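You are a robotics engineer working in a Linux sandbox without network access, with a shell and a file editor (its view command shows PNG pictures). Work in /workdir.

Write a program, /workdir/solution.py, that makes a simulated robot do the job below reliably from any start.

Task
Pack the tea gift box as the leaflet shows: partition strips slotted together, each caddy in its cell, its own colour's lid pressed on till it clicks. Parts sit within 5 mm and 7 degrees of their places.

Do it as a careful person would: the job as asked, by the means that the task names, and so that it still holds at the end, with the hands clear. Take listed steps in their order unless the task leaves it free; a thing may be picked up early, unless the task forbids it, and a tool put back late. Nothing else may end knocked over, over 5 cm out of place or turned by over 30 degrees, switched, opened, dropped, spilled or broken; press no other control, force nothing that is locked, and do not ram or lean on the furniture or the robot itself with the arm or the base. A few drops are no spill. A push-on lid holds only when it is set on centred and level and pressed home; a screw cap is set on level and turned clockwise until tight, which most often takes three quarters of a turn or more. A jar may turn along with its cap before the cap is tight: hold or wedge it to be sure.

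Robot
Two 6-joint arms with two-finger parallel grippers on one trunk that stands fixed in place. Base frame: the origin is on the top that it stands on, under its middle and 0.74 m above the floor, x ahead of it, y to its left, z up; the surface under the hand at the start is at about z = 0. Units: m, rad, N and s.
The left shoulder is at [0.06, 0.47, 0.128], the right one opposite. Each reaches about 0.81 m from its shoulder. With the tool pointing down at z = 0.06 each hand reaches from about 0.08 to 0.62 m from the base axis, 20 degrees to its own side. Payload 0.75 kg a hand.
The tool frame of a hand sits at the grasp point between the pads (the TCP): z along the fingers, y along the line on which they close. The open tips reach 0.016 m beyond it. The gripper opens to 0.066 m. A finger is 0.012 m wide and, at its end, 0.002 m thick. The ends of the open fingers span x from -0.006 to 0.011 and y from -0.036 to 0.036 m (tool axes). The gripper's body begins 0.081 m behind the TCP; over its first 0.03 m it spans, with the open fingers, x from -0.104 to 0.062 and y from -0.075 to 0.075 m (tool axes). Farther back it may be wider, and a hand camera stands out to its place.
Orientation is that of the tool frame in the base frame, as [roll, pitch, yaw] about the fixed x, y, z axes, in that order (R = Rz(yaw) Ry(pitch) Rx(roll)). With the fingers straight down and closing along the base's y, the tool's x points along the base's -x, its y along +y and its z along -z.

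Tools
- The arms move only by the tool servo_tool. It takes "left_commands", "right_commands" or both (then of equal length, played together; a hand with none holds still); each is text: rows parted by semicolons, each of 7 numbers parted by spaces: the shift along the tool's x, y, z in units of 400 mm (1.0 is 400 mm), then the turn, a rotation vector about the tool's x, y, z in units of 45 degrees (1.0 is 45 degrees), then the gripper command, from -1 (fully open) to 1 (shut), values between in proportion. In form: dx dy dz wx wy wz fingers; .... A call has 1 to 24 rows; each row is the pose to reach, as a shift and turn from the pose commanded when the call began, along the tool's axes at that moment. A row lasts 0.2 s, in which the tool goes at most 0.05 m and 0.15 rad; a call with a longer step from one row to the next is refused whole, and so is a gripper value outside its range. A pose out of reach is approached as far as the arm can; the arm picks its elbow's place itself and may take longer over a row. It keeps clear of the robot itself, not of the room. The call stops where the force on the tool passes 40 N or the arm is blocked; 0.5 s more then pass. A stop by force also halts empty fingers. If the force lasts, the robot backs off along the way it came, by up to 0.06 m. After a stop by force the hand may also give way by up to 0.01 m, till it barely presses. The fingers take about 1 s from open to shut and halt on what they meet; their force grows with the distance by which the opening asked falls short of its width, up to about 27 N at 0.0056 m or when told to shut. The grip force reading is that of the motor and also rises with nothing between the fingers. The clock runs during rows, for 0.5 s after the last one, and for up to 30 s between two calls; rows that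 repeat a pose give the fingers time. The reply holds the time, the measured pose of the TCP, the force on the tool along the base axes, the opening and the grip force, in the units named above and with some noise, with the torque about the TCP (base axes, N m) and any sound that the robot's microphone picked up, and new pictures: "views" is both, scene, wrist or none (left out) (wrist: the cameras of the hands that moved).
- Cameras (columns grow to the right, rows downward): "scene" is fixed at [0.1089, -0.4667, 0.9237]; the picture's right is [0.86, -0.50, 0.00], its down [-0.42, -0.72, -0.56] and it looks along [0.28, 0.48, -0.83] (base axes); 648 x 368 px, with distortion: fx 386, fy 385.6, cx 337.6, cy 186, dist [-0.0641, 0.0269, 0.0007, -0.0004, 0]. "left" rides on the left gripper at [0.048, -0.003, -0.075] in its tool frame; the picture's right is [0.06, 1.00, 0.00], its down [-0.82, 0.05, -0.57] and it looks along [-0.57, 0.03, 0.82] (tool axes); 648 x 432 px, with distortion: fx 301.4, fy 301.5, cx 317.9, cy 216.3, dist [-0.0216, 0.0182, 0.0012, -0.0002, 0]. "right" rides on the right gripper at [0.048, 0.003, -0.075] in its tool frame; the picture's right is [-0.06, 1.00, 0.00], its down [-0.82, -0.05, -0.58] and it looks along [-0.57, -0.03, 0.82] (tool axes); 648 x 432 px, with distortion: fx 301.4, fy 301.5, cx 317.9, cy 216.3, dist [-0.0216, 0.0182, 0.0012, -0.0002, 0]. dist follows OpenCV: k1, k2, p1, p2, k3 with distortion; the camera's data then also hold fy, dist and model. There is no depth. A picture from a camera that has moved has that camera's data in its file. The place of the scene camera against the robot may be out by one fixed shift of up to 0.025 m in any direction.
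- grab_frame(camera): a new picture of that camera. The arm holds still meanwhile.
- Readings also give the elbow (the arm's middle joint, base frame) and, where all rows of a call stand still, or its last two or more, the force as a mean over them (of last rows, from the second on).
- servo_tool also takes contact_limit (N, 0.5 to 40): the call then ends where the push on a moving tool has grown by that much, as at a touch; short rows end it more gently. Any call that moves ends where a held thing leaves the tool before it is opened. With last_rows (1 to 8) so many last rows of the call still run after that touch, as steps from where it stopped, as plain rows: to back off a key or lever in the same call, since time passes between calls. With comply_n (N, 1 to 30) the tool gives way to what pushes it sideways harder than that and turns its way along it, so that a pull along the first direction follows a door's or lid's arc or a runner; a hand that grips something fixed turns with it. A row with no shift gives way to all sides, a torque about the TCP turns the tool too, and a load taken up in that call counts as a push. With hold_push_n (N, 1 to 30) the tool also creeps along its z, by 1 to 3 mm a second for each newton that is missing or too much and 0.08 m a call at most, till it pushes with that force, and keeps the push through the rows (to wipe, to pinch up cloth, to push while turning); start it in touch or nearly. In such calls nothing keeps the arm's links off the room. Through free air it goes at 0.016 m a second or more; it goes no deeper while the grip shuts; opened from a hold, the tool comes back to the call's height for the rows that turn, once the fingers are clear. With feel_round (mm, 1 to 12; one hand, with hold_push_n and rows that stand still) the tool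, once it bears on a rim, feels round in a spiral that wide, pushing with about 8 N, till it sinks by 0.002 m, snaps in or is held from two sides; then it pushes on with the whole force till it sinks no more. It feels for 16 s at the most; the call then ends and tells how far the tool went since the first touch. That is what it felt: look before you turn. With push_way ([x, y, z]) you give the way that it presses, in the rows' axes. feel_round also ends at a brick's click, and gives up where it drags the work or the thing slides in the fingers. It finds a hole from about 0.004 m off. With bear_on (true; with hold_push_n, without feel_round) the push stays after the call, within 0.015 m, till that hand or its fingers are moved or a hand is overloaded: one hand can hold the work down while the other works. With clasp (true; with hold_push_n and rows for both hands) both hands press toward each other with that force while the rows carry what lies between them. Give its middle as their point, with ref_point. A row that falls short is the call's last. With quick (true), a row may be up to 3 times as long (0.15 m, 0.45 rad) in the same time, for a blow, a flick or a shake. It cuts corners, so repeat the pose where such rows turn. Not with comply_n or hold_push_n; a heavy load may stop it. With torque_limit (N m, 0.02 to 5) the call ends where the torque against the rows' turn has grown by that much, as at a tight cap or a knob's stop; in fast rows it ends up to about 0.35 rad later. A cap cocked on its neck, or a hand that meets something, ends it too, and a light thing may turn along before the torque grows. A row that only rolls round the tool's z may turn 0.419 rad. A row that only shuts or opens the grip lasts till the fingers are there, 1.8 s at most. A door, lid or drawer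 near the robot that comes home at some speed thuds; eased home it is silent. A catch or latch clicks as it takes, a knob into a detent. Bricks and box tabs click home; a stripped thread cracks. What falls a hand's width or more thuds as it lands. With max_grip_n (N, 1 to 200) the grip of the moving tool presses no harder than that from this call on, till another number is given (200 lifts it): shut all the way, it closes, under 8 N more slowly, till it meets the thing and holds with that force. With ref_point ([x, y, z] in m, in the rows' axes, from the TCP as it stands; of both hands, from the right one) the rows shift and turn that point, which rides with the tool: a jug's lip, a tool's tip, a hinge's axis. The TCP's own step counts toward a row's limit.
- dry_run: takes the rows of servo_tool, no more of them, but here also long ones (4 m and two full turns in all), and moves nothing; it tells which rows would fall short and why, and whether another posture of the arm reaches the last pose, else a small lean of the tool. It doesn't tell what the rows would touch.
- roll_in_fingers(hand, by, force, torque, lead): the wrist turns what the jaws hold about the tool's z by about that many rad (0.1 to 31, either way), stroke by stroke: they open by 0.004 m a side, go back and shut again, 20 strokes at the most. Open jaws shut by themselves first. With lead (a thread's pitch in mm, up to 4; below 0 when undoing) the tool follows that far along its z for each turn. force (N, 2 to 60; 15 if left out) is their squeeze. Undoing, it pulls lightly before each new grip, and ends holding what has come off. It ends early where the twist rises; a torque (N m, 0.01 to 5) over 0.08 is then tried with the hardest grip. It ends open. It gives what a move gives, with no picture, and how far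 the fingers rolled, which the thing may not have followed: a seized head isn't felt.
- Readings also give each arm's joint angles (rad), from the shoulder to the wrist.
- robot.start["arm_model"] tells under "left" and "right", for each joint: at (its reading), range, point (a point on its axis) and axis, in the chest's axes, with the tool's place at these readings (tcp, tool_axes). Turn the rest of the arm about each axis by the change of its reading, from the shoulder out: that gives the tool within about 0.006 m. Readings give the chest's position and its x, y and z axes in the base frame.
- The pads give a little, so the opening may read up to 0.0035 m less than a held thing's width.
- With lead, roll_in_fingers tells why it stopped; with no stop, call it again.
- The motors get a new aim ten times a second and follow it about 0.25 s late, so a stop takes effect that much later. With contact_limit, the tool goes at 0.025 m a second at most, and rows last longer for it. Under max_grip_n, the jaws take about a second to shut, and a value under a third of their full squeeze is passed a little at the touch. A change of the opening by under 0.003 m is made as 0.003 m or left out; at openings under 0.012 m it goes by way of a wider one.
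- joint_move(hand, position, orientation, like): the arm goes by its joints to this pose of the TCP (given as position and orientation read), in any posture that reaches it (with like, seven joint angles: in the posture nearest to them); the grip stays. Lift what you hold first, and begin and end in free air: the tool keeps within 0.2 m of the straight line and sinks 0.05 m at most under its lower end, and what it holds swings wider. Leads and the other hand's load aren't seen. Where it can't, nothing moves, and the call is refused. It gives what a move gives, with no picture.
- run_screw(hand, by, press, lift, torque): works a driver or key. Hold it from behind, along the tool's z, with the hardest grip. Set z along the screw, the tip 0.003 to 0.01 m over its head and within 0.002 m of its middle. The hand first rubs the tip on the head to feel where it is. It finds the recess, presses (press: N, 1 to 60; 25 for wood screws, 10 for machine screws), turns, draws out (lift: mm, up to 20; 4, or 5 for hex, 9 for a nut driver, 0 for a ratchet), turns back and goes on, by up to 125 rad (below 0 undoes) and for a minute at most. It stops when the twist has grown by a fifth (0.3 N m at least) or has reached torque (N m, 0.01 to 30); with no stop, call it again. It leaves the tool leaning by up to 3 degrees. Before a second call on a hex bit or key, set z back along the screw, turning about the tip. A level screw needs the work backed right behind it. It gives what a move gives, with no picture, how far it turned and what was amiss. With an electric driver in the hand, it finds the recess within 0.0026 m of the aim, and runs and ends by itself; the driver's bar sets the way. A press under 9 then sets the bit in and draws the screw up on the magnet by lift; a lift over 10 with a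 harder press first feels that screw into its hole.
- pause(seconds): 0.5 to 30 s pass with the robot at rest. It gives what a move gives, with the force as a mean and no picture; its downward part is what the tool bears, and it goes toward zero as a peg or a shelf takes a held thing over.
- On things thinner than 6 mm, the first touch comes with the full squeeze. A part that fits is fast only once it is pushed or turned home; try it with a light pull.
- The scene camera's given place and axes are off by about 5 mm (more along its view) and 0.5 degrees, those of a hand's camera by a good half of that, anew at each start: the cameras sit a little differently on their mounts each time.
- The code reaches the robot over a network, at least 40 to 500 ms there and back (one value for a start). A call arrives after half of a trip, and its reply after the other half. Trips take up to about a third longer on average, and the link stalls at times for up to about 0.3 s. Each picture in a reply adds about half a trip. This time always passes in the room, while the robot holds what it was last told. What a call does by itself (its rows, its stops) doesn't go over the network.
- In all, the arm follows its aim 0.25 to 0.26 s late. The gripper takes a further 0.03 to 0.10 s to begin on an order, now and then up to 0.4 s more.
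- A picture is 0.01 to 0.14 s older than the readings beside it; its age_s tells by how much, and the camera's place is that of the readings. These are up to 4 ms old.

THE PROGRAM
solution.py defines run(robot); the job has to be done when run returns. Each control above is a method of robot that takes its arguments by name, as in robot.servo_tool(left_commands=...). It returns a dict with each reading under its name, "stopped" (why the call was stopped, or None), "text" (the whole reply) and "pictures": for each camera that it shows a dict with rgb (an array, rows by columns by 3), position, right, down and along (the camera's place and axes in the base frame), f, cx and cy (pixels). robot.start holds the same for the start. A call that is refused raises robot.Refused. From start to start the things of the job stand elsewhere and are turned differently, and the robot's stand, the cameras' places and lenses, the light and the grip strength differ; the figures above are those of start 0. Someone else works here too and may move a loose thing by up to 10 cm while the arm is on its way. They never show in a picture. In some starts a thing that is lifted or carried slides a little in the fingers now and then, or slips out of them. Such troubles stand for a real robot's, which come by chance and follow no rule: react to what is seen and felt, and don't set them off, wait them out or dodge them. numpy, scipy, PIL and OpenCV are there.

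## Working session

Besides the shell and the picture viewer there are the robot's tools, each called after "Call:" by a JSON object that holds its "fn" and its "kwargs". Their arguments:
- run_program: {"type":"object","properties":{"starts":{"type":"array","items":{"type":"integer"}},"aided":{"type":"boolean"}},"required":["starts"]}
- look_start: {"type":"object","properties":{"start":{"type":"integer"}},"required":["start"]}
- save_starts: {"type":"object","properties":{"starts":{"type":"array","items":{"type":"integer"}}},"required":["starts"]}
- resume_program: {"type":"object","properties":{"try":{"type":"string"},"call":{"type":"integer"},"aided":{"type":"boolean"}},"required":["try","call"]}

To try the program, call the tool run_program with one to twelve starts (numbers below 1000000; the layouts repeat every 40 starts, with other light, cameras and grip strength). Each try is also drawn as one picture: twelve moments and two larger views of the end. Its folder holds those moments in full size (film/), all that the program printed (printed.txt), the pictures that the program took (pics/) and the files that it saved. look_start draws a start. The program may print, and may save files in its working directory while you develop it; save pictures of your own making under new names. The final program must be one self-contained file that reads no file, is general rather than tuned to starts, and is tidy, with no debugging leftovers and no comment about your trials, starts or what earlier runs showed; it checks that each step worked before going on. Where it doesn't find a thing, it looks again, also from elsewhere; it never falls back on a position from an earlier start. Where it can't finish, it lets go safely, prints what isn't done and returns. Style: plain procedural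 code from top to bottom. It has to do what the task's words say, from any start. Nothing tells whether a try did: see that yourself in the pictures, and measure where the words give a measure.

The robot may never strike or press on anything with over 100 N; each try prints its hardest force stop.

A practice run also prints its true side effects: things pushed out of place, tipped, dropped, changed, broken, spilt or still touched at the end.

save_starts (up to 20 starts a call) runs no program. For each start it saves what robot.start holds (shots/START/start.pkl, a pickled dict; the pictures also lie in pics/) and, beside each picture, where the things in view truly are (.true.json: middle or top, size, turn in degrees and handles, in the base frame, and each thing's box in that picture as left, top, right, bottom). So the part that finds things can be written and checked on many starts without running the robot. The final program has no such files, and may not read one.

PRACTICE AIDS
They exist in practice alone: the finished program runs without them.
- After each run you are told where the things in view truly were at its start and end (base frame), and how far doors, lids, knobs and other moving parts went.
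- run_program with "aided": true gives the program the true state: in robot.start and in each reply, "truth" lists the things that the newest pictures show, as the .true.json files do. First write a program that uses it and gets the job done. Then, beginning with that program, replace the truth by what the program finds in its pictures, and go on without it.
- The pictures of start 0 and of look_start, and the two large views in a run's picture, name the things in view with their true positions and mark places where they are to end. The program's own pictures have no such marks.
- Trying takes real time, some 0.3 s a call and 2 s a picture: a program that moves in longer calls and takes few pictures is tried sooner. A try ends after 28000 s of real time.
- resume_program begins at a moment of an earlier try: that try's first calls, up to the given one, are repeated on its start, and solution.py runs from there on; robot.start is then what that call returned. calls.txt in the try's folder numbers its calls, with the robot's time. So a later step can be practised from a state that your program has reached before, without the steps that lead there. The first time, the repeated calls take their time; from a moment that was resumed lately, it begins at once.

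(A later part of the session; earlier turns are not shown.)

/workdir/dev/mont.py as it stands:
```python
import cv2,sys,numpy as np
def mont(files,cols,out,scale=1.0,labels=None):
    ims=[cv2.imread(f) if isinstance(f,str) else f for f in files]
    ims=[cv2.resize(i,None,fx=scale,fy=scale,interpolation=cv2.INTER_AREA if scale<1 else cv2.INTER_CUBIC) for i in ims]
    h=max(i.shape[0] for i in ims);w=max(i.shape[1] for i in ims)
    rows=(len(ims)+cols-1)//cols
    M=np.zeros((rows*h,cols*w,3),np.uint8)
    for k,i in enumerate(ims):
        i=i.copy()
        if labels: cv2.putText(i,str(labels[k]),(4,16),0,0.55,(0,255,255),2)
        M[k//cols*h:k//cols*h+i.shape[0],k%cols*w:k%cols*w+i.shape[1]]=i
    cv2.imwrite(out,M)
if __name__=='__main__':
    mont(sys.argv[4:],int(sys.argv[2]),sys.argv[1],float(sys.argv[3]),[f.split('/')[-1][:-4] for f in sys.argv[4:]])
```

```bash
cd /workdir/dev; cat s/20_geom.py s/30_edges.py s/40_calib.py
```

```text
# ---------------------------------------------------------------- poses and kinematics

def unit(v):
    return v / np.maximum(norm(v, axis=-1, keepdims=True), 1e-12)


def about(axis, angle):
    """Rotation matrices about the x, y or z axis (0, 1, 2)."""
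    i, j = (axis + 1) % 3, (axis + 2) % 3
    turn = np.zeros(np.shape(angle) + (3, 3))
    turn[..., axis, axis] = 1
    turn[..., i, i] = turn[..., j, j] = np.cos(angle)
    turn[..., j, i] = np.sin(angle)
    turn[..., i, j] = -np.sin(angle)
    return turn


def frame(place=np.zeros(3), turn=np.eye(3)):
    pose = np.zeros(np.broadcast_shapes(np.shape(place)[:-1], np.shape(turn)[:-2]) + (4, 4))
    pose[..., :3, :3], pose[..., :3, 3], pose[..., 3, 3] = turn, place, 1
    return pose


def apply(pose, points):
    return points @ np.swapaxes(pose[..., :3, :3], -1, -2) + pose[..., None, :3, 3]


def shifted(pose, by):
    return frame(pose[..., :3, 3] + by, pose[..., :3, :3])


def raised(pose, by):
    return shifted(pose, by * Z)


def nudged(pose, step):
    """The pose shifted by step[:3] and turned about its own origin by the rotation vector step[3:]."""
    return frame(pose[:3, 3] + step[:3], Rotation.from_rotvec(step[3:]).as_matrix() @ pose[:3, :3])


def gap(goal, pose):
    """The step that nudges pose to goal."""
    turn = goal[..., :3, :3] @ np.swapaxes(pose[..., :3, :3], -1, -2)
    rotvec = Rotation.from_matrix(turn.reshape(-1, 3, 3)).as_rotvec().reshape(turn.shape[:-1])
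    return np.concatenate([goal[..., :3, 3] - pose[..., :3, 3], rotvec], axis=-1)


def pointing(place, heading, lean=0.0, roll=0.0):
    """A tool pose with the fingers down, leaning so that they point along the heading."""
    return frame(place, about(2, heading) @ about(1, -lean) @ about(0, roll) @ np.diag([-1.0, 1, -1]))


def forward(q):
    """The tool pose, seen from the shoulder, at these joint angles."""
    upper = about(2, q[..., 0]) @ about(1, q[..., 1])
    fore = upper @ about(1, q[..., 2])
    tool = fore @ about(2, q[..., 3]) @ about(1, q[..., 4]) @ about(2, q[..., 5])
    return frame(upper @ UPPER_ARM + FOREARM * fore[..., 2] + HAND * tool[..., 2], tool)


def inverse(pose):
    """The joint angles, elbow up, for a tool pose seen from the shoulder."""
    x, y, z = np.moveaxis(pose[..., :3, 3] - HAND * pose[..., :3, 2], -1, 0)
    upper, crank = norm(UPPER_ARM), np.arctan2(UPPER_ARM[0], UPPER_ARM[2])
    bend = np.arccos(np.clip((x * x + y * y + z * z - upper ** 2 - FOREARM ** 2) / (2 * upper * FOREARM), -1, 1))
    waist = np.arctan2(y, x)
    lift = np.arctan2(np.hypot(x, y), z) - crank - np.arctan2(FOREARM * np.sin(bend), upper + FOREARM * np.cos(bend))
    rest = about(1, -lift - bend - crank) @ about(2, -waist) @ pose[..., :3, :3]
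    return np.stack([waist, lift, bend + crank, np.arctan2(rest[..., 1, 2], rest[..., 0, 2]),
                     np.arccos(np.clip(rest[..., 2, 2], -1, 1)), np.arctan2(rest[..., 2, 1], -rest[..., 2, 0])], -1)


def true_pose(errors, q):
    """Where the tool really is, in the table frame, when the motors read q."""
    q = q + 0 * errors[..., :6]
    slope, roll, bend = q[..., 1] + q[..., 2], q[..., 3], q[..., 4]
    upper, fore = np.sin(q[..., 1] + 0.2), np.sin(slope)
    hand = np.cos(slope) * np.cos(roll) * np.sin(bend) + np.sin(slope) * np.cos(bend)
    give = np.moveaxis(errors[..., 6:13], -1, 0) * 0.3
    sag = np.stack([0 * fore, give[0] * upper + give[1] * fore + give[2] * hand, give[3] * fore + give[4] * hand,
                    -give[5] * np.sin(slope) * np.sin(roll) * np.sin(bend),
                    give[6] * (np.cos(slope) * np.sin(bend) + np.sin(slope) * np.cos(roll) * np.cos(bend)),
                    0 * fore], -1)
    askew = about(0, errors[..., 19]) @ about(1, errors[..., 20]) @ about(2, errors[..., 21])
    return shifted(forward(q + errors[..., :6] + sag), errors[..., 13:16]) @ frame(errors[..., 16:19], askew)


def joints_for(arm, pose):
    """The motor readings at which the tool really has this pose."""
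    wanted = inverse(shifted(pose, -arm.errors[13:16]))
    q = wanted - arm.errors[:6]
    for _ in range(4):
        miss = wanted - inverse(shifted(true_pose(arm.errors, q), -arm.errors[13:16]))
        q = q + (miss + np.pi) % (2 * np.pi) - np.pi
    return q


def in_reach(arm, poses):
    q = joints_for(arm, poses)
    exact = norm(true_pose(arm.errors, q)[..., :3, 3] - poses[..., :3, 3], axis=-1) < MM
    return exact & np.all((q > JOINT_LOW) & (q < JOINT_HIGH), axis=-1)


# ---------------------------------------------------------------- fitting outlines to pictures
# An outline is an array with a row for each edge point: place, tangent, way to the inside, colour contrast.

def project(view, points):
    """Pixels and depths of points."""
    local = (points - view.camera[:3, 3]) @ view.camera[:3, :3]
    return local[..., :2] / np.maximum(local[..., 2:], MM) * view.focal + view.centre, local[..., 2]


def sample(image, pixels):
    flat = pixels.reshape(len(pixels), -1, 2).astype(np.float32)
    values = cv2.remap(image, flat[..., 0], flat[..., 1], cv2.INTER_LINEAR)
    return values.reshape(pixels.shape[:-1] + image.shape[2:])


def lookup(image, pixels):
    """Nearest pixels of an image; those outside take the border's value."""
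    return image[np.clip(pixels[..., 1] + 0.5, 0, image.shape[0] - 1).astype(int),
                 np.clip(pixels[..., 0] + 0.5, 0, image.shape[1] - 1).astype(int)]


def edge_points(points, tangent, inside, contrast):
    return np.concatenate(np.broadcast_arrays(points, tangent, inside, contrast), axis=-1)


def line(start, end, inside, contrast, spacing=0.004):
    start, end = np.asarray(start, float), np.asarray(end, float)
    count = max(int(norm(end - start) / spacing), 2)
    return edge_points(np.linspace(start, end, count + 2)[1:-1], unit(end - start), inside, contrast)


def block_outline(low, high, eye, contrast, spacing=0.004):
    """The silhouette of a block with its sides along the axes."""
    lines = [np.zeros((0, 12))]
    for i, j, k in ((0, 1, 2), (1, 2, 0), (2, 0, 1)):
        for side_j, side_k in ((-1, -1), (-1, 1), (1, -1), (1, 1)):
            start = np.array(low, float)
            start[j], start[k] = (high if side_j > 0 else low)[j], (high if side_k > 0 else low)[k]
            end = start.copy()
            end[i] = high[i]
            faces_j, faces_k = (eye - start)[j] * side_j > 0, (eye - start)[k] * side_k > 0
            if faces_j != faces_k and high[i] - low[i] > 0.01:
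                inside = -side_k * np.eye(3)[k] if faces_j else -side_j * np.eye(3)[j]
                lines.append(line(start, end, inside, contrast, spacing))
    return np.concatenate(lines)


def distance_to(solids, points):
    """Signed distance from points to the nearest of some solids (pose, half sizes, is it round)."""
    nearest = np.full(points.shape[:-1], np.inf)
    for pose, half, is_round in solids:
        local = np.abs((points - pose[:3, 3]) @ pose[:3, :3])
        if is_round:
            out = np.stack([np.hypot(local[..., 0], local[..., 1]) - half[0], local[..., 2] - half[2]], -1)
        else:
            out = local - half
        nearest = np.minimum(nearest, norm(np.maximum(out, 0), axis=-1) + np.minimum(out.max(-1), 0))
    return nearest


def hidden(solids, eye, points):
    """Which points lie behind one of the solids."""
    behind = np.zeros(points.shape[:-1], bool)
    for pose, half, is_round in solids:
        start = (eye - pose[:3, 3]) @ pose[:3, :3]
        way = (points - eye) @ pose[:3, :3] + 1e-9
        size = half + (MM if is_round else -0.3 * MM)
        ends = np.stack([(-size - start) / way, (size - start) / way])
        enter, leave = ends.min(0).max(-1), ends.max(0).min(-1)
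        if is_round:
            speed = (way[..., :2] ** 2).sum(-1)
            middle = -(way[..., :2] @ start[:2]) / speed
            span = np.sqrt(np.maximum(middle ** 2 - (start[:2] @ start[:2] - size[0] ** 2) / speed, 0))
            enter, leave = np.maximum(enter, middle - span), np.minimum(leave, middle + span)
        behind |= (enter < leave) & (enter < 1) & (leave > 0)
    return behind


def find_edges(view, outline, reach, thin=False):
    """Look across the outline, up to reach pixels each way, for its edges (or for thin bright lines).

    Gives the points in sight, their normals in the picture, and the offsets and strengths found.
    """
    pixels, depth = project(view, outline[:, :3])
    in_sight = (depth > 0.02) & lookup(view.free, pixels)
    outline, pixels = outline[in_sight], pixels[in_sight]
    if not len(outline):
        return outline[:, :3], pixels, np.zeros(0), np.zeros(0)
    along = unit(project(view, outline[:, :3] + 1e-4 * outline[:, 3:6])[0] - pixels)
    inward = project(view, outline[:, :3] + 1e-4 * outline[:, 6:9])[0] - pixels
    normal = along[:, ::-1] * [1, -1]
    normal *= np.where((inward * normal).sum(1) < 0, -1, 1)[:, None]
    offsets = np.arange(-reach - 2.5, reach + 2.6, 0.5)
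    spread = np.array([-3, -1.5, 0, 1.5, 3] if thin else [-1.5, 0, 1.5])
    spots = pixels[:, None, None] + normal[:, None, None] * offsets[:, None, None] + along[:, None, None] * spread[:, None]
    profile = sample(view.image, spots).mean(2)
    step = np.minimum(profile[:, 4:-4] - profile[:, :-8], profile[:, 4:-4] - profile[:, 8:]) if thin \
        else profile[:, 6:-2] - profile[:, 2:-6]
    contrast = outline[:, None, 9:]
    strength = np.where(contrast.any(-1), (step * contrast).sum(-1), norm(step, axis=-1))
    offsets = offsets[5:-5]
    before, peak, after = strength[:, :-2], strength[:, 1:-1], strength[:, 2:]
    crest = np.where((peak >= before) & (peak > after), peak, 0)
    best = np.arange(len(outline)), np.argmax(np.sqrt(np.maximum(crest, 0)) * np.exp(-0.7 * (offsets / reach) ** 2), 1)
    bow = np.minimum(before[best] - 2 * peak[best] + after[best], -1e-6)
    return outline[:, :3], normal, offsets[best[1]] + np.clip(0.25 * (before - after)[best] / bow, -0.5, 0.5), crest[best]


def align(views, outline_of, pose, prior, reaches, solids=(), lines_of=None):
    """Move a pose till the outline that belongs to it lies on the edges in the views.

    outline_of and lines_of give edges and thin lines in the pose's own frame, for an eye in that frame. The
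    prior is the inverse covariance of the pose. Gives the pose, what the pictures tell about it (an inverse
    covariance, and the step they alone would add), how many points were in sight and the share that fit.
    """
    first, told, pull, count, fitting = pose, np.zeros((6, 6)), np.zeros(6), 0, 0
    for reach in reaches:
        slopes, misses, count = [np.zeros((0, 6))], [np.zeros(0)], 0
        for view in views:
            eye = view.camera[:3, 3]
            for source, thin in [(outline_of, False)] + [(lines_of, True)] * (lines_of is not None and reach <= 4):
                outline = source((eye - pose[:3, 3]) @ pose[:3, :3])
                outline[:, :9] = (outline[:, :9].reshape(-1, 3) @ pose[:3, :3].T).reshape(-1, 9)
                outline[:, :3] += pose[:3, 3]
                outline = outline[~hidden(solids, eye, outline[:, :3])]
                points, normal, miss, strength = find_edges(view, outline, reach, thin)
                local = (points - eye) @ view.camera[:3, :3]
                across = normal * view.focal / local[:, 2:]
                slope = np.c_[across, -(across * local[:, :2]).sum(1) / local[:, 2]] @ view.camera[:3, :3].T
                found = strength > (5 if thin else 7)
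                slopes.append(np.c_[slope, np.cross(points - pose[:3, 3], slope)][found])
                misses.append(miss[found])
                count += found.sum() if thin else len(points)
        slope, miss = np.concatenate(slopes), np.concatenate(misses)
        step, drift, scale = np.zeros(6), gap(pose, first), reach / 4
        for _ in range(5):
            weight = 1 / (1 + ((miss - slope @ step) / scale) ** 2) / (2.5 * scale) ** 2
            told = slope.T @ (slope * weight[:, None])
            step = np.linalg.solve(told + prior, slope.T @ (weight * miss) - prior @ drift)
        pose, pull = nudged(pose, step), prior @ (drift + step)
        fitting = np.sum(np.abs(miss - slope @ step) < 1.2)
    return Record(pose=pose, told=told, rest=np.linalg.solve(told + 1e-3 * prior, pull), count=count,
                  share=fitting / max(count, 1))


def loosely(shift, turn):
    """A prior with these spreads."""
    return np.diag(1 / np.r_[np.broadcast_to(shift, 3), np.broadcast_to(turn, 3)] ** 2)


# ---------------------------------------------------------------- calibration

def make_view(arm, reply):
    """The hand's picture without distortion, with the joint angles at which it was taken."""
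    picture = reply["pictures"][arm.name]
    focal, centre = np.array([picture["f"], picture.get("fy", picture["f"])]), np.array([picture["cx"], picture["cy"]])
    lens = np.array([[focal[0], 0, centre[0]], [0, focal[1], centre[1]], [0, 0, 1]])
    rgb, bent = np.asarray(picture["rgb"], np.uint8), np.asarray(picture.get("dist", np.zeros(5)), float)
    maps = cv2.initUndistortRectifyMap(lens, bent, None, lens, rgb.shape[1::-1], cv2.CV_32FC1)
    rgb = cv2.remap(rgb.astype(np.float32), *maps, cv2.INTER_LINEAR, borderMode=cv2.BORDER_REPLICATE)
    free = cv2.remap(np.pad(np.ones(np.subtract(rgb.shape[:2], 8), np.uint8), 4), *maps, cv2.INTER_NEAREST) > 0
    axes = Rotation.from_matrix(np.transpose([picture["right"], picture["down"], picture["along"]])).as_matrix()
    return Record(image=cv2.GaussianBlur(rgb, (0, 0), 0.6), focal=focal, centre=centre,
                  camera=frame(np.asarray(picture["position"]) - SHOULDER[arm.name], axes), read=read_pose(arm, reply),
                  opening=reply[arm.name + "_gripper_width"], free=free, time=reply["time"], gains=arm.gains)


def read_pose(arm, reply):
    """The tool pose as the motors tell it, seen from the shoulder."""
    return frame(np.asarray(reply[arm.name + "_position"]) - SHOULDER[arm.name],
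                 Rotation.from_euler("xyz", reply[arm.name + "_orientation"]).as_matrix())


def finger_outline(opening):
    lines = []
    for y in (-opening / 2, opening / 2):
        lines += [line([0.0075, y, 0.0172], [-0.0004, y, 0.0173], -Z, -BRIGHTER, 0.0007),
                  line([-0.0017, y, 0.0168], [-0.0115, y, -0.0425], X, -BRIGHTER, 0.002),
                  line([0.0115, y, -0.030], [0.0154, y, -0.045], X, -BRIGHTER, 0.002)]
    return np.concatenate(lines)


def find_mount(arm, views):
    """Where the camera really sits, from the edges of the open fingers in its pictures."""
    mounts = np.array([inv(view.read) @ view.camera for view in views])
    arm.nominal_mount = nudged(mounts[0], gap(mounts, mounts[0]).mean(0))
    mean = np.median([view.image for view in views], axis=0)
    view = Record(**{**vars(views[0]), "camera": np.eye(4), "image": 100 * np.log(mean + 20)})
    fit = align([view], lambda eye: edges_in(inv(arm.nominal_mount), finger_outline(view.opening)), np.eye(4),
                loosely(3 * MM, 0.4 * DEG), [25, 15, 10, 6, 4, 3, 3])
    arm.mount = arm.nominal_mount @ inv(fit.pose)


def edges_in(pose, outline):
    """An outline given in a pose's own frame, in the frame around it."""
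    return np.c_[apply(pose, outline[:, :3]), outline[:, 3:6] @ pose[:3, :3].T, outline[:, 6:9] @ pose[:3, :3].T,
                 outline[:, 9:]]


def place_view(arm, view):
    """Give a view its pose in the table frame by the arm's errors, and mask the fingers out."""
    if not hasattr(view, "q"):
        view.q = inverse(view.camera @ inv(arm.nominal_mount))
        view.camera = arm.mount
        mask = np.zeros(view.free.shape, np.uint8)
        for side in (-1, 1):
            corners = np.array([[-15, 0, -63], [-1.6, 0, 17.4], [9, 0, 17.5], [9, 3, 17.5], [25, 17, -36],
                                [27, 100, -36], [20, 100, -66]]) * MM + view.opening / 2 * Y
            cv2.fillPoly(mask, [np.int32(project(view, corners * [1, side, 1])[0])], 1)
        view.free &= cv2.dilate(mask, np.ones((9, 9), np.uint8)) == 0
    view.camera = true_pose(arm.errors, view.q) @ arm.mount


def seen_from(pose, outline_of, eye):
    """The outline of something at a pose, in the frame around it."""
    return edges_in(pose, outline_of((eye - pose[:3, 3]) @ pose[:3, :3]))


def mat_outline(eye):
    return block_outline(MAT_LOW + (MAT_TOP - 1e-4) * Z, MAT_HIGH, eye, -WARMER - 0.5 * BRIGHTER, 0.01)


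def box_outline(eye):
    a, b, rim = BOX
    lines = [block_outline([-a, -b, MAT_TOP], BOX, eye, REDDER)]
    for side in (-1, 1):
        x, y = side * (a - WALL), b - WALL - LINER
        if (x - eye[0]) * side > 0:
            lines.append(line([x, -y, FLOOR], [x, y, FLOOR], Z, REDDER))
        else:
            lines.append(line([x, -y, rim], [x, y, rim], side * X, REDDER))
        for end in (-1, 1):
            y = end * (b - WALL)
            lines.append(line([x, y, LINER_TOP], [side * 0.006, y, LINER_TOP], end * Y, REDDER))
    return np.concatenate(lines)


def grid_lines(eye):
    """The lines printed on the mat, near the eye."""
    x, y = (MAT_LOW + MAT_HIGH)[:2] / 2
    lines = np.concatenate(
        [line([x + k, y - 0.36, MAT_TOP], [x + k, y + 0.36, MAT_TOP], X, BRIGHTER, 0.0099) for k in np.arange(-7, 8) * 0.02]
        + [line([x - 0.14, y + k, MAT_TOP], [x + 0.14, y + k, MAT_TOP], Y, BRIGHTER, 0.0097) for k in np.arange(-18, 19) * 0.02])
    return lines[norm(lines[:, :3] - eye, axis=1) < 0.36]


def box_walls(box):
    a, b, rim = BOX
    half, end = (rim - MAT_TOP) / 2, (WALL + LINER) / 2
    return [wall for side in (-1, 1) for wall in (
        (box @ frame([side * (a - WALL / 2), 0, rim - half]), np.array([WALL / 2, b, half]), False),
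        (box @ frame([0, side * (b - end), LINER_TOP - half]), np.array([a, end, half]), False))]


def holder_blocks():
    return [(frame([x, 0, 0.014]), np.array([0.009, 0.05, 0.006]), False) for x in HOLDERS["long strip"]] + \
           [(frame([x, y, 0.014]), np.array([0.009, 0.005, 0.006]), False) for x in HOLDERS["short strip"] for y in (-0.036, 0.036)]


def find_box(view):
    """The pose of the box by its red rim, anywhere in a view; None if it is not there."""
    cell = 2 * MM
    x, y = np.meshgrid(np.arange(-130, 131) * cell, np.arange(-150, 151) * cell, indexing="ij")
    pixels, _ = project(view, np.stack([x, y, 0 * x + BOX[2]], -1))
    rgb = sample(view.image, pixels)
    red = np.clip(3 * (rgb[..., 0] - rgb[..., 1]) / (rgb[..., 0] + 20) - 0.5, 0, 1) * lookup(view.free, pixels)
    rim = cv2.GaussianBlur(cv2.dilate(red, np.ones((3, 3))), (0, 0), 1)
    best = (-1, None, None)
    for yaw in np.arange(-20, 21, 2) * DEG:
        local = np.abs(np.stack([x, y, 0 * x], -1)[55:-55, 75:-75] @ about(2, yaw))[..., :2] - BOX[:2]
        border, middle = np.abs(local.max(-1) + WALL / 2) < cell * 0.7, local.max(-1) < -0.025
        score = cv2.filter2D(rim, -1, border / border.sum() - middle / middle.sum(), borderType=cv2.BORDER_CONSTANT)
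        at = np.unravel_index(np.argmax(score), score.shape)
        best = max(best, (score[at], yaw, np.array([x[at], y[at], 0])), key=lambda found: found[0])
    score, yaw, middle = best
    return frame(middle, about(2, yaw)) if score > 0.3 else None


def centre_on(arm, box):
    """Shift and turn an arm's shoulder so that a box seen at this pose comes to the origin."""
    arm.errors[0] -= np.arctan2(box[1, 0], box[0, 0])
    arm.errors[13:16] = (arm.errors[13:16] - box[:3, 3]) @ box[:3, :3]
    arm.first_errors = arm.errors.copy()


def pose_slopes(errors, q):
    """How the tool's pose changes with each of the errors: an array (..., 6, errors)."""
    poses = true_pose(errors + np.r_[np.zeros((1, len(errors))), 1e-5 * np.eye(len(errors))], q[..., None, :])
    return np.swapaxes(gap(poses[..., 1:, :, :], poses[..., :1, :, :]), -1, -2) / 1e-5


def register(arm, view, box, solids):
    """Fix a view's pose by the box and the mat, and learn about the arm's errors from it."""
    place_view(arm, view)
    tool = true_pose(arm.errors, view.q)
    slopes = pose_slopes(arm.errors, view.q)
    spread = slopes @ arm.spread @ slopes.T + np.diag(POSE_SPREAD ** 2)
    doubt = 1200 * np.sqrt(np.trace(spread[:3, :3]) / 0.2 ** 2 + np.trace(spread[3:, 3:])) / 2
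    reaches = [reach for reach in (24, 16, 12, 9, 6) if reach < doubt * 1.3] + [4, 3, 2]

    def in_sight(source, eye):
        eye = apply(tool, eye[None])[0]
        outline = source(eye)
        return edges_in(inv(tool), outline[~hidden(solids, eye, outline[:, :3])])

    def edges(eye):
        return np.r_[mat_outline(eye), seen_from(box, box_outline, eye)]

    # The scene is moved about the tool till it fits the picture; the tool is then off by the opposite move.
    fit = align([view], lambda eye: in_sight(edges, eye), tool, inv(spread), reaches,
                lines_of=lambda eye: in_sight(grid_lines, eye))
    if fit.count < 30 or fit.share < 0.45:
        return False
    view.camera = tool @ inv(fit.pose) @ view.camera
    weight = fit.told - fit.told @ np.linalg.solve(np.diag(POSE_SPREAD ** -2) + fit.told, fit.told)
    arm.sightings[view.time] = view.q, nudged(view.camera @ inv(arm.mount), -fit.rest), weight
    learn_errors(arm)
    return True


def learn_errors(arm):
    """Fit the arm's errors to all poses at which its camera has been seen to be."""
    q, seen, weight = map(np.array, zip(*arm.sightings.values()))
    prior = np.diag(ERROR_SPREAD ** -2)
    for _ in range(2):
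        miss, slopes = gap(seen, true_pose(arm.errors, q)), pose_slopes(arm.errors, q)
        step = np.zeros(len(prior))
        for round_ in range(3):
            left = miss - slopes @ step
            trust = 1 / (1 + np.einsum("ni,nij,nj->n", left, weight, left) / 15 * (round_ > 0))
            pulled = np.swapaxes(slopes, 1, 2) @ weight * trust[:, None, None]
            arm.spread = inv(prior + (pulled @ slopes).sum(0))
            step = arm.spread @ (np.einsum("nij,nj->i", pulled, miss) + prior @ (arm.first_errors - arm.errors))
        arm.errors = arm.errors + step
```

```bash
cd /workdir/dev; cat s/60_things.py s/70_plan.py; cat x_dev.py rec.py pics.py
```

```text
# ---------------------------------------------------------------- finding the parts

def arc(radius, height, angles, contrast):
    """Points of a circle about the z axis; the inside is toward the middle of the thing."""
    out = np.stack([np.cos(angles), np.sin(angles), 0 * angles], -1)
    points = radius * out + np.asarray(height)[..., None] * Z
    return edge_points(points, np.cross(Z, out), -unit(points), contrast)


def drum_outline(radius, low, high, eye, contrast, count):
    """The silhouette of a cylinder about the z axis: its lower arc, its sides and its upper arc."""
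    toward = np.arctan2(eye[..., 1:2], eye[..., 0:1])
    graze = np.arccos(np.minimum(radius / np.maximum(norm(eye[..., :2], axis=-1, keepdims=True), MM), 1))
    spots = (np.arange(count) + 0.5) / count * 2 - 1
    near, far = toward + graze * spots, toward + np.pi + (np.pi - graze) * spots
    heights = (low + high) / 2 + (high - low) / 2 * spots[::2]
    sides = [arc(radius, heights, toward + side * graze + 0 * heights, contrast) for side in (-1, 1)]
    sides = np.concatenate(sides, axis=-2)
    sides[..., 3:6] = Z
    return (arc(radius, low, np.where(eye[..., 2:] > low, near, far), contrast), sides,
            arc(radius, high, np.where(eye[..., 2:] < high, near, far), contrast))


def round_outline(thing, eye, count):
    """The edges of a caddy or a lid for one or many eyes, and which of them each eye can see."""
    radius, _, half = HALF[thing.kind]
    paint = np.array(PAINT[thing.colour], float)
    tint = unit(paint - paint.mean()) if np.ptp(paint) > 30 else ANY
    beside = norm(eye[..., :2], axis=-1, keepdims=True) > radius * 1.15
    circle = (np.arange(2 * count) + 0.5) * np.pi / count + 0 * eye[..., :1]
    if thing.kind == "lid":
        foot, sides, top = drum_outline(radius - 0.3 * MM, -half, half - 0.7 * MM, eye, tint, count)
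        parts = [(foot, beside | (eye[..., 2:] < -half)), (sides[..., ::4, :], beside),
                 (top, beside | (eye[..., 2:] > half))]
    else:
        foot, sides, shoulder = drum_outline(radius, -half, half - NECK_HEIGHT, eye, tint, count)
        crown = drum_outline(NECK_RADIUS, half - NECK_HEIGHT, half, eye, ANY, count)[2]
        facing = unit(eye - half * Z)[..., 2:]
        parts = [(foot, beside | (facing < 0)), (sides, beside), (shoulder, beside & (facing < 0.2)),
                 (crown, beside & (facing < 0.25)), (arc(SEAL_RADIUS, half, circle, tint), facing > 0.25)]
    return (np.concatenate([part for part, _ in parts], axis=-2),
            np.concatenate([np.broadcast_to(shown, part.shape[:-1]) for part, shown in parts], axis=-1))


def outline_of(thing, eye):
    if thing.kind.endswith("strip"):
        return block_outline(-HALF[thing.kind], HALF[thing.kind], eye, WARMER, 0.002)
    outline, shown = round_outline(thing, eye, 24)
    return outline[shown]


def solid_of(thing):
    return thing.pose, HALF[thing.kind], not thing.kind.endswith("strip")


def balance(arm, views):
    """The gains that give the mat its known colour in this hand's pictures."""
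    colours = []
    for view in views:
        pixels, _ = project(view, grid_lines(view.camera[:3, 3])[:, :3] + [0.01, 0.01, 0])
        colours.append(lookup(view.image, pixels[lookup(view.free, pixels)]))
    colours = np.concatenate(colours)
    for _ in range(2):
        colours = colours[norm(colours - np.median(colours, axis=0), axis=1) < 40]
    arm.gains[:] = MAT_PAINT / np.median(colours, axis=0)


def likeness(rgb, colour):
    """How well balanced pixels match one of the paints, from 0 to 1."""
    light = rgb.mean(-1)
    chroma = rgb / (light[..., None] + 5)
    chroma -= chroma.mean(-1, keepdims=True)
    strength = norm(chroma, axis=-1)
    if colour in ("white", "black"):
        shade = (light - 100) / 50 if colour == "white" else (115 - light) / 50
        return np.clip(shade, 0, 1) * np.clip(2 - strength / 0.07, 0, 1)
    paint = np.array(PAINT[colour]) / np.mean(PAINT[colour]) - 1
    angle = np.arccos(np.clip(chroma @ unit(paint) / (strength + 1e-6), -1, 1))
    return np.exp(-(angle / (15 * DEG)) ** 2) * np.clip(4 * strength / norm(paint) - 1.5, 0, 1)


def edge_maps(view):
    """For each of eight directions, where the picture has an edge across it within a few pixels."""
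    if not hasattr(view, "edges"):
        soft = cv2.GaussianBlur(view.image, (0, 0), 0.9)
        dx, dy = (cv2.Sobel(soft, -1, *order, scale=0.5) for order in ((1, 0), (0, 1)))
        across = [norm(dx * np.cos(angle) + dy * np.sin(angle), axis=-1) for angle in np.arange(8) * np.pi / 8]
        view.edges = np.stack([cv2.dilate(np.uint8(np.clip((across[k] - 1.5 * across[k - 4] - 6) / 20, 0, 1) * 255),
                                          np.ones((5, 5))) for k in range(8)], -1)
    return view.edges


def edge_at(view, pixels, facing):
    """How much of an edge there is at these pixels, facing these ways (rad)."""
    edges = edge_maps(view)
    row, column = np.moveaxis(np.clip(pixels[..., ::-1] + 0.5, 0, np.subtract(edges.shape[:2], 1)).astype(int), -1, 0)
    return edges[row, column, np.round(facing * 8 / np.pi).astype(int) % 8] / 255


def in_view(view, points):
    """The pixels and depths of points, and which of them are in the picture and near enough to judge."""
    pixels, depth = project(view, points)
    return pixels, depth, lookup(view.free, pixels) & (depth > 0.02) & (norm(points - view.camera[:3, 3], axis=-1) < 0.5)


def paint_match(thing, poses, views, solids):
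    """The mean likeness of the pixels on a thing at each of these poses, and how much of it is in sight."""
    radius, _, half = HALF[thing.kind]
    inside = np.array([[0.4, 0, 0.5], [-0.4, 0, 0.5], [0, 0.4, 0.5], [0, -0.4, 0.5]]) if thing.kind == "lid" \
        else np.array([[0, 0, -0.7], [0, 0, -0.2], [0, 0, 0.3], [0, 0, 0.95]])
    points = apply(poses, inside * [radius, radius, half])
    total, count = np.zeros(len(poses)), np.zeros(len(poses))
    for view in views:
        pixels, _, shown = in_view(view, points)
        shown[shown] = ~hidden(solids, view.camera[:3, 3], points[shown])
        match = np.zeros(shown.shape)
        match[shown] = likeness(lookup(view.image, pixels[shown]) * view.gains, thing.colour)
        total, count = total + match.sum(1), count + shown.sum(1)
    return total / (count + 0.5), count / len(inside)


def edge_match(thing, poses, views):
    """The share of a round thing's outline that lies near fitting edges, at each of these poses."""
    total, count = np.zeros(len(poses)), np.zeros(len(poses))
    for view in views:
        near = in_view(view, poses[:, :3, 3])[2]
        turn, place = poses[near, :3, :3], poses[near, :3, 3]
        outline, shown = round_outline(thing, np.einsum("ni,nij->nj", view.camera[:3, 3] - place, turn), 6)
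        pixels, _ = project(view, apply(poses[near], outline[..., :3]))
        along = project(view, apply(poses[near], outline[..., :3] + 1e-4 * outline[..., 3:6]))[0] - pixels
        shown = shown & lookup(view.free, pixels)
        total[near] += (edge_at(view, pixels, np.arctan2(along[..., 0], -along[..., 1])) * shown).sum(1)
        count[near] += shown.sum(1)
    return total / (count + 5)


def promise(kind, spots, colours, views):
    """For each colour, how much each spot looks like a thing of this kind: its paint between two edges."""
    radius, _, half = HALF[kind]
    middles = spots + (ground(spots) + min(radius, half))[:, None] * Z
    angles = np.arange(16) * np.pi / 8
    ring = np.stack([np.cos(angles), np.sin(angles), 0 * angles], -1)
    width, paint, count = np.zeros(len(spots)), np.zeros((len(colours), len(spots))), np.full(len(spots), 0.5)
    for view in views:
        pixels, _, shown = in_view(view, middles)
        sight = unit(middles[shown] - view.camera[:3, 3])[:, None]
        across = ring @ view.camera[:3, :3].T
        rim = middles[shown, None] + radius * unit(across - sight * (across * sight).sum(-1, keepdims=True))
        edges = edge_at(view, project(view, rim)[0], angles)
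        width[shown] += np.minimum(edges[:, :8], edges[:, 8:]).max(1)
        rgb = lookup(view.image, pixels[shown]) * view.gains
        paint[:, shown] += [likeness(rgb, colour) for colour in colours]
        count += shown
    return (0.15 + width / count) * paint / count


def off_mat(places):
    """The signed distance from the mat's border, and the way outward."""
    middle = (MAT_LOW + MAT_HIGH)[:2] / 2
    beyond = np.abs(places[..., :2] - middle) - (MAT_HIGH[:2] - middle)
    outward = np.sign(places[..., :2] - middle) * (beyond == beyond.max(-1, keepdims=True))
    return beyond.max(-1), outward


def in_box(places):
    return np.all(np.abs(places[..., :2]) < BOX[:2], axis=-1)


def ground(places):
    return np.select([in_box(places), off_mat(places)[0] < 0], [FLOOR, MAT_TOP], 0.0)


def with_axis(places, heading, tilt):
    """Poses whose z axis tilts from the vertical toward a heading."""
    return frame(places, about(2, heading) @ about(1, tilt))


def resting_poses(kind, spots):
    """The ways in which a round thing may rest at these spots: level, astride the mat's border, or lying."""
    radius, _, half = HALF[kind]
    beyond, outward = off_mat(spots)
    border = np.abs(beyond - 0.01) < 0.018
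    poses = [frame(spots + (ground(spots) + half)[:, None] * Z),
             with_axis(spots[border] + (half + 0.0045) * Z, np.arctan2(outward[border, 1], outward[border, 0]), 14 * DEG)]
    if kind == "caddy":
        poses += [with_axis(spots + (ground(spots) + radius)[:, None] * Z, heading, 90 * DEG)
                  for heading in np.arange(24) * 15 * DEG]
    return np.concatenate(poses)


def refine(thing, pose, views, solids, reaches=(6, 4, 3, 2)):
    """Fit a resting thing's pose to the views; the result's score tells how well outline and paint agree."""
    astride = abs(off_mat(pose[:3, 3])[0] - 0.01) < 0.03
    prior = loosely([0.01, 0.01, 0.003 if astride else 0.0005], [0.12 if astride else 0.01] * 2 + [0.2])
    views = [view for view in views if norm(view.camera[:3, 3] - pose[:3, 3]) < 0.5]
    fit = align(views, lambda eye: outline_of(thing, eye), pose, prior, reaches, solids)
    paint = paint_match(thing, fit.pose[None], views, solids)[0][0]
    fit.score = fit.share * fit.count / (fit.count + 15) * min(1, 0.2 + 1.3 * paint)
    return fit


def candidates(thing, spots, views, solids):
    """The few best fits of a round thing at these spots."""
    poses = resting_poses(thing.kind, spots)
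    scores = edge_match(thing, poses, views) * (0.3 + paint_match(thing, poses, views, [])[0])
    fits, enough = [], 0.6 * scores.max(initial=0)
    while len(fits) < 4 and scores.max(initial=0) > enough:
        best = poses[np.argmax(scores)]
        fits.append(refine(thing, best, views, solids))
        scores[(norm(poses[:, :3, 3] - best[:3, 3], axis=1) < 0.025) & (poses[:, :3, 2] @ best[:3, 2] > 0.7)] = 0
    return fits


def locate(things, views, solids):
    """Search the table for these caddies and lids. The best fits take their places first; the rest get None."""
    x, y = np.meshgrid(np.arange(-0.40, 0.27, 0.004), np.arange(-0.52, 0.52, 0.004))
    spots = np.stack([x, y, 0 * x], -1).reshape(-1, 3)
    spots = spots[distance_to(solids, spots + 0.02 * Z) > 0.015]
    fits = []
    for kind in ("caddy", "lid"):
        group = [thing for thing in things if thing.kind == kind]
        for thing, scores in zip(group, promise(kind, spots, [thing.colour for thing in group], views) if group else ()):
            best = np.argsort(-scores)[:600 if thing.colour in ("white", "black") else 120]
            fits += [(fit, thing) for fit in candidates(thing, spots[best[scores[best] > 0.02]], views, solids)]
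            thing.pose = None
    taken = []
    for fit, thing in sorted(fits, key=lambda pair: -pair[0].score):
        if thing.pose is None and fit.score > 0.3 and distance_to(taken, fit.pose[:3, 3]) > 0.012:
            thing.pose, thing.score = fit.pose, fit.score
            taken.append(solid_of(thing))


def read_leaflet(views):
    """The colours in the leaflet's view from above (back row first, left to right), and the leaflet as a solid."""
    face = frame(LEAFLET_FOOT * X, about(1, np.arctan(LEAFLET_SLOPE)))
    up, left = np.meshgrid(np.arange(0.0, 0.12, 0.002), np.arange(-0.36, 0.16, 0.002), indexing="ij")
    points = apply(face, np.stack([0 * up, left, up], -1))
    paint, count = np.zeros(up.shape + (len(PAINT),)), np.full(up.shape + (1,), 0.1)
    for view in views:
        pixels, _, shown = in_view(view, points)
        paint[shown] += np.transpose([likeness(lookup(view.image, pixels[shown]) * view.gains, name) for name in PAINT])
        count[shown] += 1
    paint = cv2.GaussianBlur(paint / count, (0, 0), 3)
    cells = np.round(np.array([(row, column) for row in (1, 0) for column in (3, 2, 1, 0)]) * PLAN_PITCH / 0.002).astype(int)
    discs = np.stack([np.roll(paint, -cell, (0, 1)) for cell in cells], 2)[:-cells[0, 0], :-cells[0, 1]]
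    at = np.unravel_index(np.argmax(discs.max(2).sum(-1)), discs.shape[:2])
    cell, colour = linear_sum_assignment(-discs[at])
    middle = left[at] + 1.5 * PLAN_PITCH - PLAN_OFFSET
    half = np.array([0.12, LEAFLET_SIZE[0] / 2, LEAFLET_SIZE[1] / 2])
    return ([list(PAINT)[k] for k in colour], discs[at][cell, colour].min(),
            (face @ frame([half[0], middle, half[2]]), half, False))


# ---------------------------------------------------------------- planning

def solids(world, *without):
    """All that may hide something or be in the way, but for the table and the mat."""
    things = [thing for thing in world.things if thing.pose is not None and not any(thing is other for other in without)]
    return world.fixed + box_walls(world.box) + [solid_of(thing) for thing in things]


def hand_points(width):
    """Points on the outside of the fingers, of the gripper's body and of its camera."""
    back, across, thick, side = np.meshgrid(np.array([0, 6, 13, 21, 30, 42, 56, 72, 88]) * MM, [-1, 0, 1], [0, 1], [-1, 1])
    fingers = np.stack([PAD[0] + across * (0.0052 + 0.17 * back), side * (width / 2 + thick * (0.0025 + 0.3 * back)),
                        TIP - back], -1)
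    body = np.stack(np.meshgrid(np.linspace(-0.106, 0.064, 7), np.linspace(-0.077, 0.077, 6), [-0.078, -0.14]), -1)
    return np.r_[fingers.reshape(-1, 3), body.reshape(-1, 3), [[0.067, y, -0.062] for y in (-0.022, 0, 0.022)]]


def part_points(thing):
    """Points on the rims of a part, in its own frame."""
    a, b, c = HALF[thing.kind]
    if thing.kind.endswith("strip"):
        return np.stack(np.meshgrid([-a, a], np.linspace(-b, b, 9), [-c, c]), -1).reshape(-1, 3)
    return np.concatenate([arc(a, height, np.arange(12) * np.pi / 6, ANY)[:, :3] for height in (-c, c)])


def clearance(poses, points, obstacles):
    """How far points that ride with the poses stay from the obstacles, the mat and the table (up to 30 mm)."""
    points = apply(poses, points)
    nearest = np.minimum(points[..., 2] - np.where(off_mat(points)[0] < 0.003, MAT_TOP, 0), 0.03)
    for pose, half, is_round in obstacles:
        reach = np.abs(pose[:3, :3]) @ half + 0.03
        near = np.all(np.abs(points - pose[:3, 3]) < reach, axis=-1)
        nearest[near] = np.minimum(nearest[near], distance_to([(pose, half, is_round)], points[near]))
    return nearest.min(-1)


def grasps_of(thing):
    """Tool poses in a part's frame, by way of holding and by heading; the part looks the same from each heading."""
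    lean, ahead, above = np.transpose(GRASPS[thing.kind])
    ways = pointing(np.c_[ahead, 0 * ahead, above] * MM, 0.0, lean * DEG) @ frame(-PAD)
    headings = np.array([-90, 90]) if thing.kind.endswith("strip") else np.arange(24) * 15
    return frame(turn=about(2, headings * DEG)) @ ways[:, None]


def headroom(thing, pose):
    """How far a part at this pose has to rise to be carried over the others."""
    return max(CARRY_HEIGHT - apply(pose, part_points(thing))[:, 2].min(), 0.025)


def viewpoint(tool, lift):
    """A tool pose raised, and drawn back as far as it leans, so that its camera still sees what it points at."""
    return shifted(tool, lift * (Z + np.maximum(-tool[..., 2, :1], 0) * unit(tool[..., :3, 0] * [1, 1, 0])))


def grasp_costs(arm, thing, pose, obstacles):
    """How awkward each of a part's grasps is for an arm, with the part at this pose; inf where it is impossible."""
    tools = pose @ grasps_of(thing)
    stops = np.stack([tools, raised(tools, headroom(thing, pose)), viewpoint(tools, VIEW_HEIGHT)])
    q = joints_for(arm, stops)
    strain = np.maximum(0.75 - q[..., 2], 0) ** 2 * 10 + np.maximum(0.6 - q[..., 4], 0) ** 2 * 10 \
        + (q[..., 3] / 2.5) ** 2 + (q[..., 5] / 2.8) ** 4
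    tilt, roll = np.arccos(np.clip(-tools[..., 2, 2], -1, 1)), np.arcsin(np.abs(tools[..., 2, 1]).clip(0, 1))
    possible = in_reach(arm, stops).all(0) & (tilt < 72 * DEG) & (roll < 20 * DEG)
    room = np.zeros(possible.shape)
    room[possible] = clearance(raised(tools[possible], 3 * MM), hand_points(SPREAD_FINGERS[thing.kind]), obstacles)
    cost = strain.max(0) + (tilt / 0.6) ** 2 + (roll / 0.15) ** 2 + 6 * np.maximum(1 - room / 0.008, 0) ** 2
    return np.where(room > 2 * MM, cost, np.inf)


def stages_for(world, thing):
    """Free places where a part can be set down to be taken anew; a lying caddy may also be laid there."""
    x, y = np.meshgrid(np.arange(-0.25, 0.1, 0.05), np.arange(-0.35, 0.36, 0.05))
    spots = np.stack([x, y, 0 * x], -1).reshape(-1, 3)
    spots = spots[(distance_to(solids(world, thing), spots + 0.01 * Z) > 0.042) & (np.abs(off_mat(spots)[0]) > 0.028)]
    radius, _, half = HALF[thing.kind]
    stages = [frame(spots + (ground(spots) + half)[:, None] * Z)]
    if thing.pose[2, 2] < 0.5 and thing.kind == "caddy":
        roomy = spots[np.argsort(norm(spots - thing.pose[:3, 3], axis=1) - 3 * np.minimum(
            distance_to(solids(world, thing), spots), np.abs(off_mat(spots)[0]) + 0.04))[:5]]
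        stages += [with_axis(roomy + (ground(roomy) + radius)[:, None] * Z, heading, 90 * DEG)
                   for heading in np.arange(8) * 45 * DEG]
    return np.concatenate(stages)


def plan_move(world, thing, goal):
    """The first move on the easiest way to the goal: the arm, its grasp, and the pose to which it takes the part."""
    obstacles = solids(world, thing)

    def costs_at(poses):
        return np.array([[grasp_costs(arm, thing, pose, obstacles) for arm in world.arms] for pose in poses])

    poses = np.array([thing.pose, goal])
    costs = costs_at(poses)
    if costs.min(-1).sum(0).min() > 8 and not thing.kind.endswith("strip"):
        stages = stages_for(world, thing)
        poses, costs = np.r_[poses, stages], np.r_[costs, costs_at(stages)]
    easiest = costs.min(-1).reshape(len(poses), -1)
    moves = easiest[:, None] + easiest[None] + 5 + 5 * norm(poses[:, None, :3, 3] - poses[None, :, :3, 3], axis=-1)[..., None]
    onward = np.where(np.arange(len(poses)) == 1, 0, np.inf)
    for _ in range(3):
        onward = np.minimum(onward, (moves.min(-1) + onward).min(1))
    total = moves[0] + onward[:, None]
    if not np.isfinite(total.min()):
        raise Trouble("no hand can take it there")
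    stop, hand, way = np.unravel_index(np.argmin(total), costs.shape[:3])
    taking, leaving = (grasps_of(thing)[way, np.argmin(costs[k, hand, way])] for k in (0, stop))
    return world.arms[hand], taking, poses[stop] @ leaving @ inv(taking), stop == 1


def plan_route(world, arm, goal):
    """Poses that lead the hand and its load to a goal, in reach and as clear of everything as may be."""
    start = true_pose(arm.errors, arm.aim)
    points = hand_points(opening(arm))
    if arm.held:
        points = np.r_[points, apply(arm.grip, part_points(arm.held))]
    halfway = between(arm, start, goal, 0.01)
    halfway = halfway[len(halfway) // 2]
    top = max(start[2, 3], goal[2, 3])
    routes = [[goal]] + [[raised(pose, top + lift - pose[2, 3]) for pose in (start, goal)] + [goal] for lift in (0, 0.03, 0.06)]
    routes += [[shifted(halfway, np.array([-back, 0, lift])), goal] for lift in (0, 0.04) for back in (0.05, 0.1, 0.2)]
    best = (-np.inf, None)
    for route in routes:
        poses = np.concatenate([between(arm, a, b, 0.012) for a, b in zip([start] + route, route)])
        if in_reach(arm, poses).all():
            room = clearance(np.r_[start[None], poses], points, solids(world, arm.held))
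            margin = (room - np.minimum(0.015, np.minimum(room[0] + 0.0005 * np.arange(len(room)), room[-1] + 0.0005 * np.arange(len(room))[::-1]))).min()
            best = max(best, (margin, route), key=lambda found: found[0])
            if margin > -MM:
                break
    if best[0] < -0.012:
        raise Trouble("the way is not free")
    return best[1]


import sys, pickle, json, os, time as _t
sys.path.insert(0,'/workdir/dev'); import rec
np.set_printoptions(linewidth=200,suppress=True,precision=1)
LOG=[None,None]
def note(*a):
    if LOG[0] is None: LOG[0]=open('log.txt','w')
    print(f"[{LOG[1].n if LOG[1] else 0}]",*[f"{x:.3g}" if isinstance(x,float) else x for x in a],file=LOG[0],flush=True)
def describe(p):
    h,pi,r=Rotation.from_matrix(p[:3,:3]@np.diag([-1.,1,-1])).as_euler('ZYX',degrees=True)
    return f"({p[0,3]*1e3:.0f},{p[1,3]*1e3:.0f},{p[2,3]*1e3:.0f} h{h:.0f} l{-pi:.0f} r{r:.0f})"
def save_world(world,k,n):
    arms=world.arms; keep=[(a.robot,a.reply) for a in arms]
    for a in arms: a.robot=None; a.reply={x:y for x,y in a.reply.items() if x!='pictures'}
    pickle.dump((world,n),open(f'w{k:02d}.pkl','wb'))
    for a,(r,p) in zip(arms,keep): a.robot=r; a.reply=p
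def run(robot):
    cfg=json.load(open('/workdir/dev/cfg.json'))
    robot=rec.Rec(robot); LOG[1]=robot
    if robot.start['time']>0:
        world,robot.n=pickle.load(open(cfg['resume'],'rb'))
        for a in world.arms: a.robot=robot
        first=int(cfg['resume'][-6:-4])
    else:
        world=make_world(robot); survey(world); first=0
    for k,thing in enumerate(steps_of(world)):
        if k<first or k in cfg.get('skip',[]): continue
        save_world(world,k,robot.n)
        if k>=cfg.get('last',99): break
        note('STEP',k,thing.kind,thing.colour,'t',max(a.reply['time'] for a in world.arms),'cpu',_t.process_time())
        bring(world,thing)
    for a in world.arms: travel(world,a,stand_pose(a,REST_STAND))
import pickle,traceback
class Rec:
    def __init__(s,robot):
        s.r=robot; s.Refused=robot.Refused; s.start=robot.start; s.f=open('rec.pkl','wb'); s.n=0; s.dump('start',{},robot.start)
    def dump(s,name,kw,r):
        r=dict(r)
        if r.get('pictures'): r['pictures']={k:{a:b for a,b in v.items() if a!='rgb'} for k,v in r['pictures'].items()}
        pickle.dump((name,kw,r),s.f); s.f.flush()
    def __getattr__(s,name):
        def f(**kw):
            r=getattr(s.r,name)(**kw); s.n+=1; s.dump(name,kw,r); return r
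        return f
def load(run):
    import glob,cv2,json,numpy as np
    d=glob.glob(f'/workdir/runs/{run}*')[0] if '/' not in run else run
    f=open(d+'/rec.pkl','rb'); L=[]
    while True:
        try: L.append(pickle.load(f))
        except Exception: break
    files={c:sorted(glob.glob(d+f'/pics/*_{c}.png')) for c in ('left','right','scene')}
    for k,(n,kw,r) in enumerate(L):
        for c,p in (r.get('pictures') or {}).items():
            if files[c]: p['file']=files[c].pop(0)
    return L
def withrgb(r):
    import cv2
    r=dict(r)
    if r.get('pictures'): r['pictures']={c:{**p,'rgb':cv2.imread(p['file'])[:,:,::-1].copy()} for c,p in r['pictures'].items() if 'file' in p}
    return r
import sys,glob,cv2
from mont import mont
d=glob.glob(f'/workdir/runs/{sys.argv[1]}*')[0]
import rec
L=rec.load(d); off=int(sys.argv[2]); lo,hi=int(sys.argv[3]),int(sys.argv[4]); F=[];N=[]
for k,(n,kw,r) in enumerate(L):
    if lo<=k+off<=hi and k:
        for c,p in (r.get('pictures') or {}).items():
            if 'file' in p: F.append(p['file']);N.append(f'{k+off} {c[0]}')
sc=float(sys.argv[5]) if len(sys.argv)>5 else (1 if len(F)<=6 else .62)
mont(F,min(len(F),3 if sc>.7 else 4),'/workdir/tmp/a.png',sc,N); print(len(F))
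```

```bash
cd /workdir/runs; ls | tail -20; grep -nE "STEP|TROUBLE|JAM|STOP|moved|gone|search" 017_start0/log.txt | cut -c1-170 | tail -50
```

```text
009_start7
010_start1
010_start2
011_start1
011_start2
012_start0
012_start1
012_start11
012_start2
012_start3
012_start4
012_start5
012_start7
013_start0
014_start0
015_start0
016_start0
017_start0
017_start1
017_start5
6:[32] STEP 0 long strip card t 83.2 cpu 17.9
16:[55] STEP 1 short strip card t 146 cpu 18.5
26:[78] STEP 2 short strip card t 197 cpu 19
36:[103] STEP 3 short strip card t 254 cpu 19.7
46:[127] STEP 4 caddy red t 309 cpu 20.3
58:[150] STEP 5 caddy orange t 362 cpu 21.2
68:[169] JAM 47.1
75:[182] STEP 6 caddy yellow t 433 cpu 22.3
100:[225] STEP 7 caddy green t 532 cpu 26.8
124:[271] STEP 8 lid red t 642 cpu 31.3
135:[289] JAM 5.33
149:[312] STEP 9 lid orange t 720 cpu 32.6
170:[343] STEP 10 lid yellow t 779 cpu 33.5
188:[373] STEP 11 lid green t 835 cpu 34.3
207:[402] STEP 12 caddy white t 890 cpu 35.2
219:[424] STEP 13 caddy blue t 939 cpu 36
231:[448] STEP 14 caddy purple t 991 cpu 36.8
256:[491] STEP 15 caddy black t 1.09e+03 cpu 42.2
281:[533] STEP 16 lid white t 1.19e+03 cpu 45.2
301:[567] STEP 17 lid blue t 1.25e+03 cpu 45.8
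320:[599] STEP 18 lid purple t 1.31e+03 cpu 46.3
343:[634] STOP stopped in row 2 (right hand): the force on the tool passed its limit at 42 N (the readings are from after the stop); the commanded pose is now the measure
```

```bash
cd /workdir/runs; grep -nE "STEP|TROUBLE|JAM|STOP|moved|gone|search" 017_start5/log.txt | cut -c1-170 | tail -50; ls 017_start5
```

```text
6:[32] STEP 0 long strip card t 80 cpu 17.4
16:[53] STEP 1 short strip card t 141 cpu 18
26:[70] STEP 2 short strip card t 175 cpu 18.7
36:[92] STEP 3 short strip card t 226 cpu 19.3
46:[113] STEP 4 caddy red t 275 cpu 19.8
58:[134] STEP 5 caddy orange t 323 cpu 20.7
77:[175] JAM 4.34
82:[183] JAM 4.64
87:[192] JAM 4.92
88:[193] TROUBLE it does not go in
102:[223] JAM 4.57
107:[232] JAM 5.22
112:[241] JAM 4.94
113:[242] TROUBLE it does not go in
127:[271] JAM 4.64
132:[279] JAM 4.92
137:[288] JAM 4.78
138:[289] TROUBLE it does not go in
152:[320] JAM 4.62
157:[328] JAM 4.58
162:[337] JAM 4.56
163:[338] TROUBLE it does not go in
calls.txt
film
film.png
log.txt
pics
printed.txt
rec.pkl
solution.py
w00.pkl
w01.pkl
w02.pkl
w03.pkl
w04.pkl
w05.pkl
```

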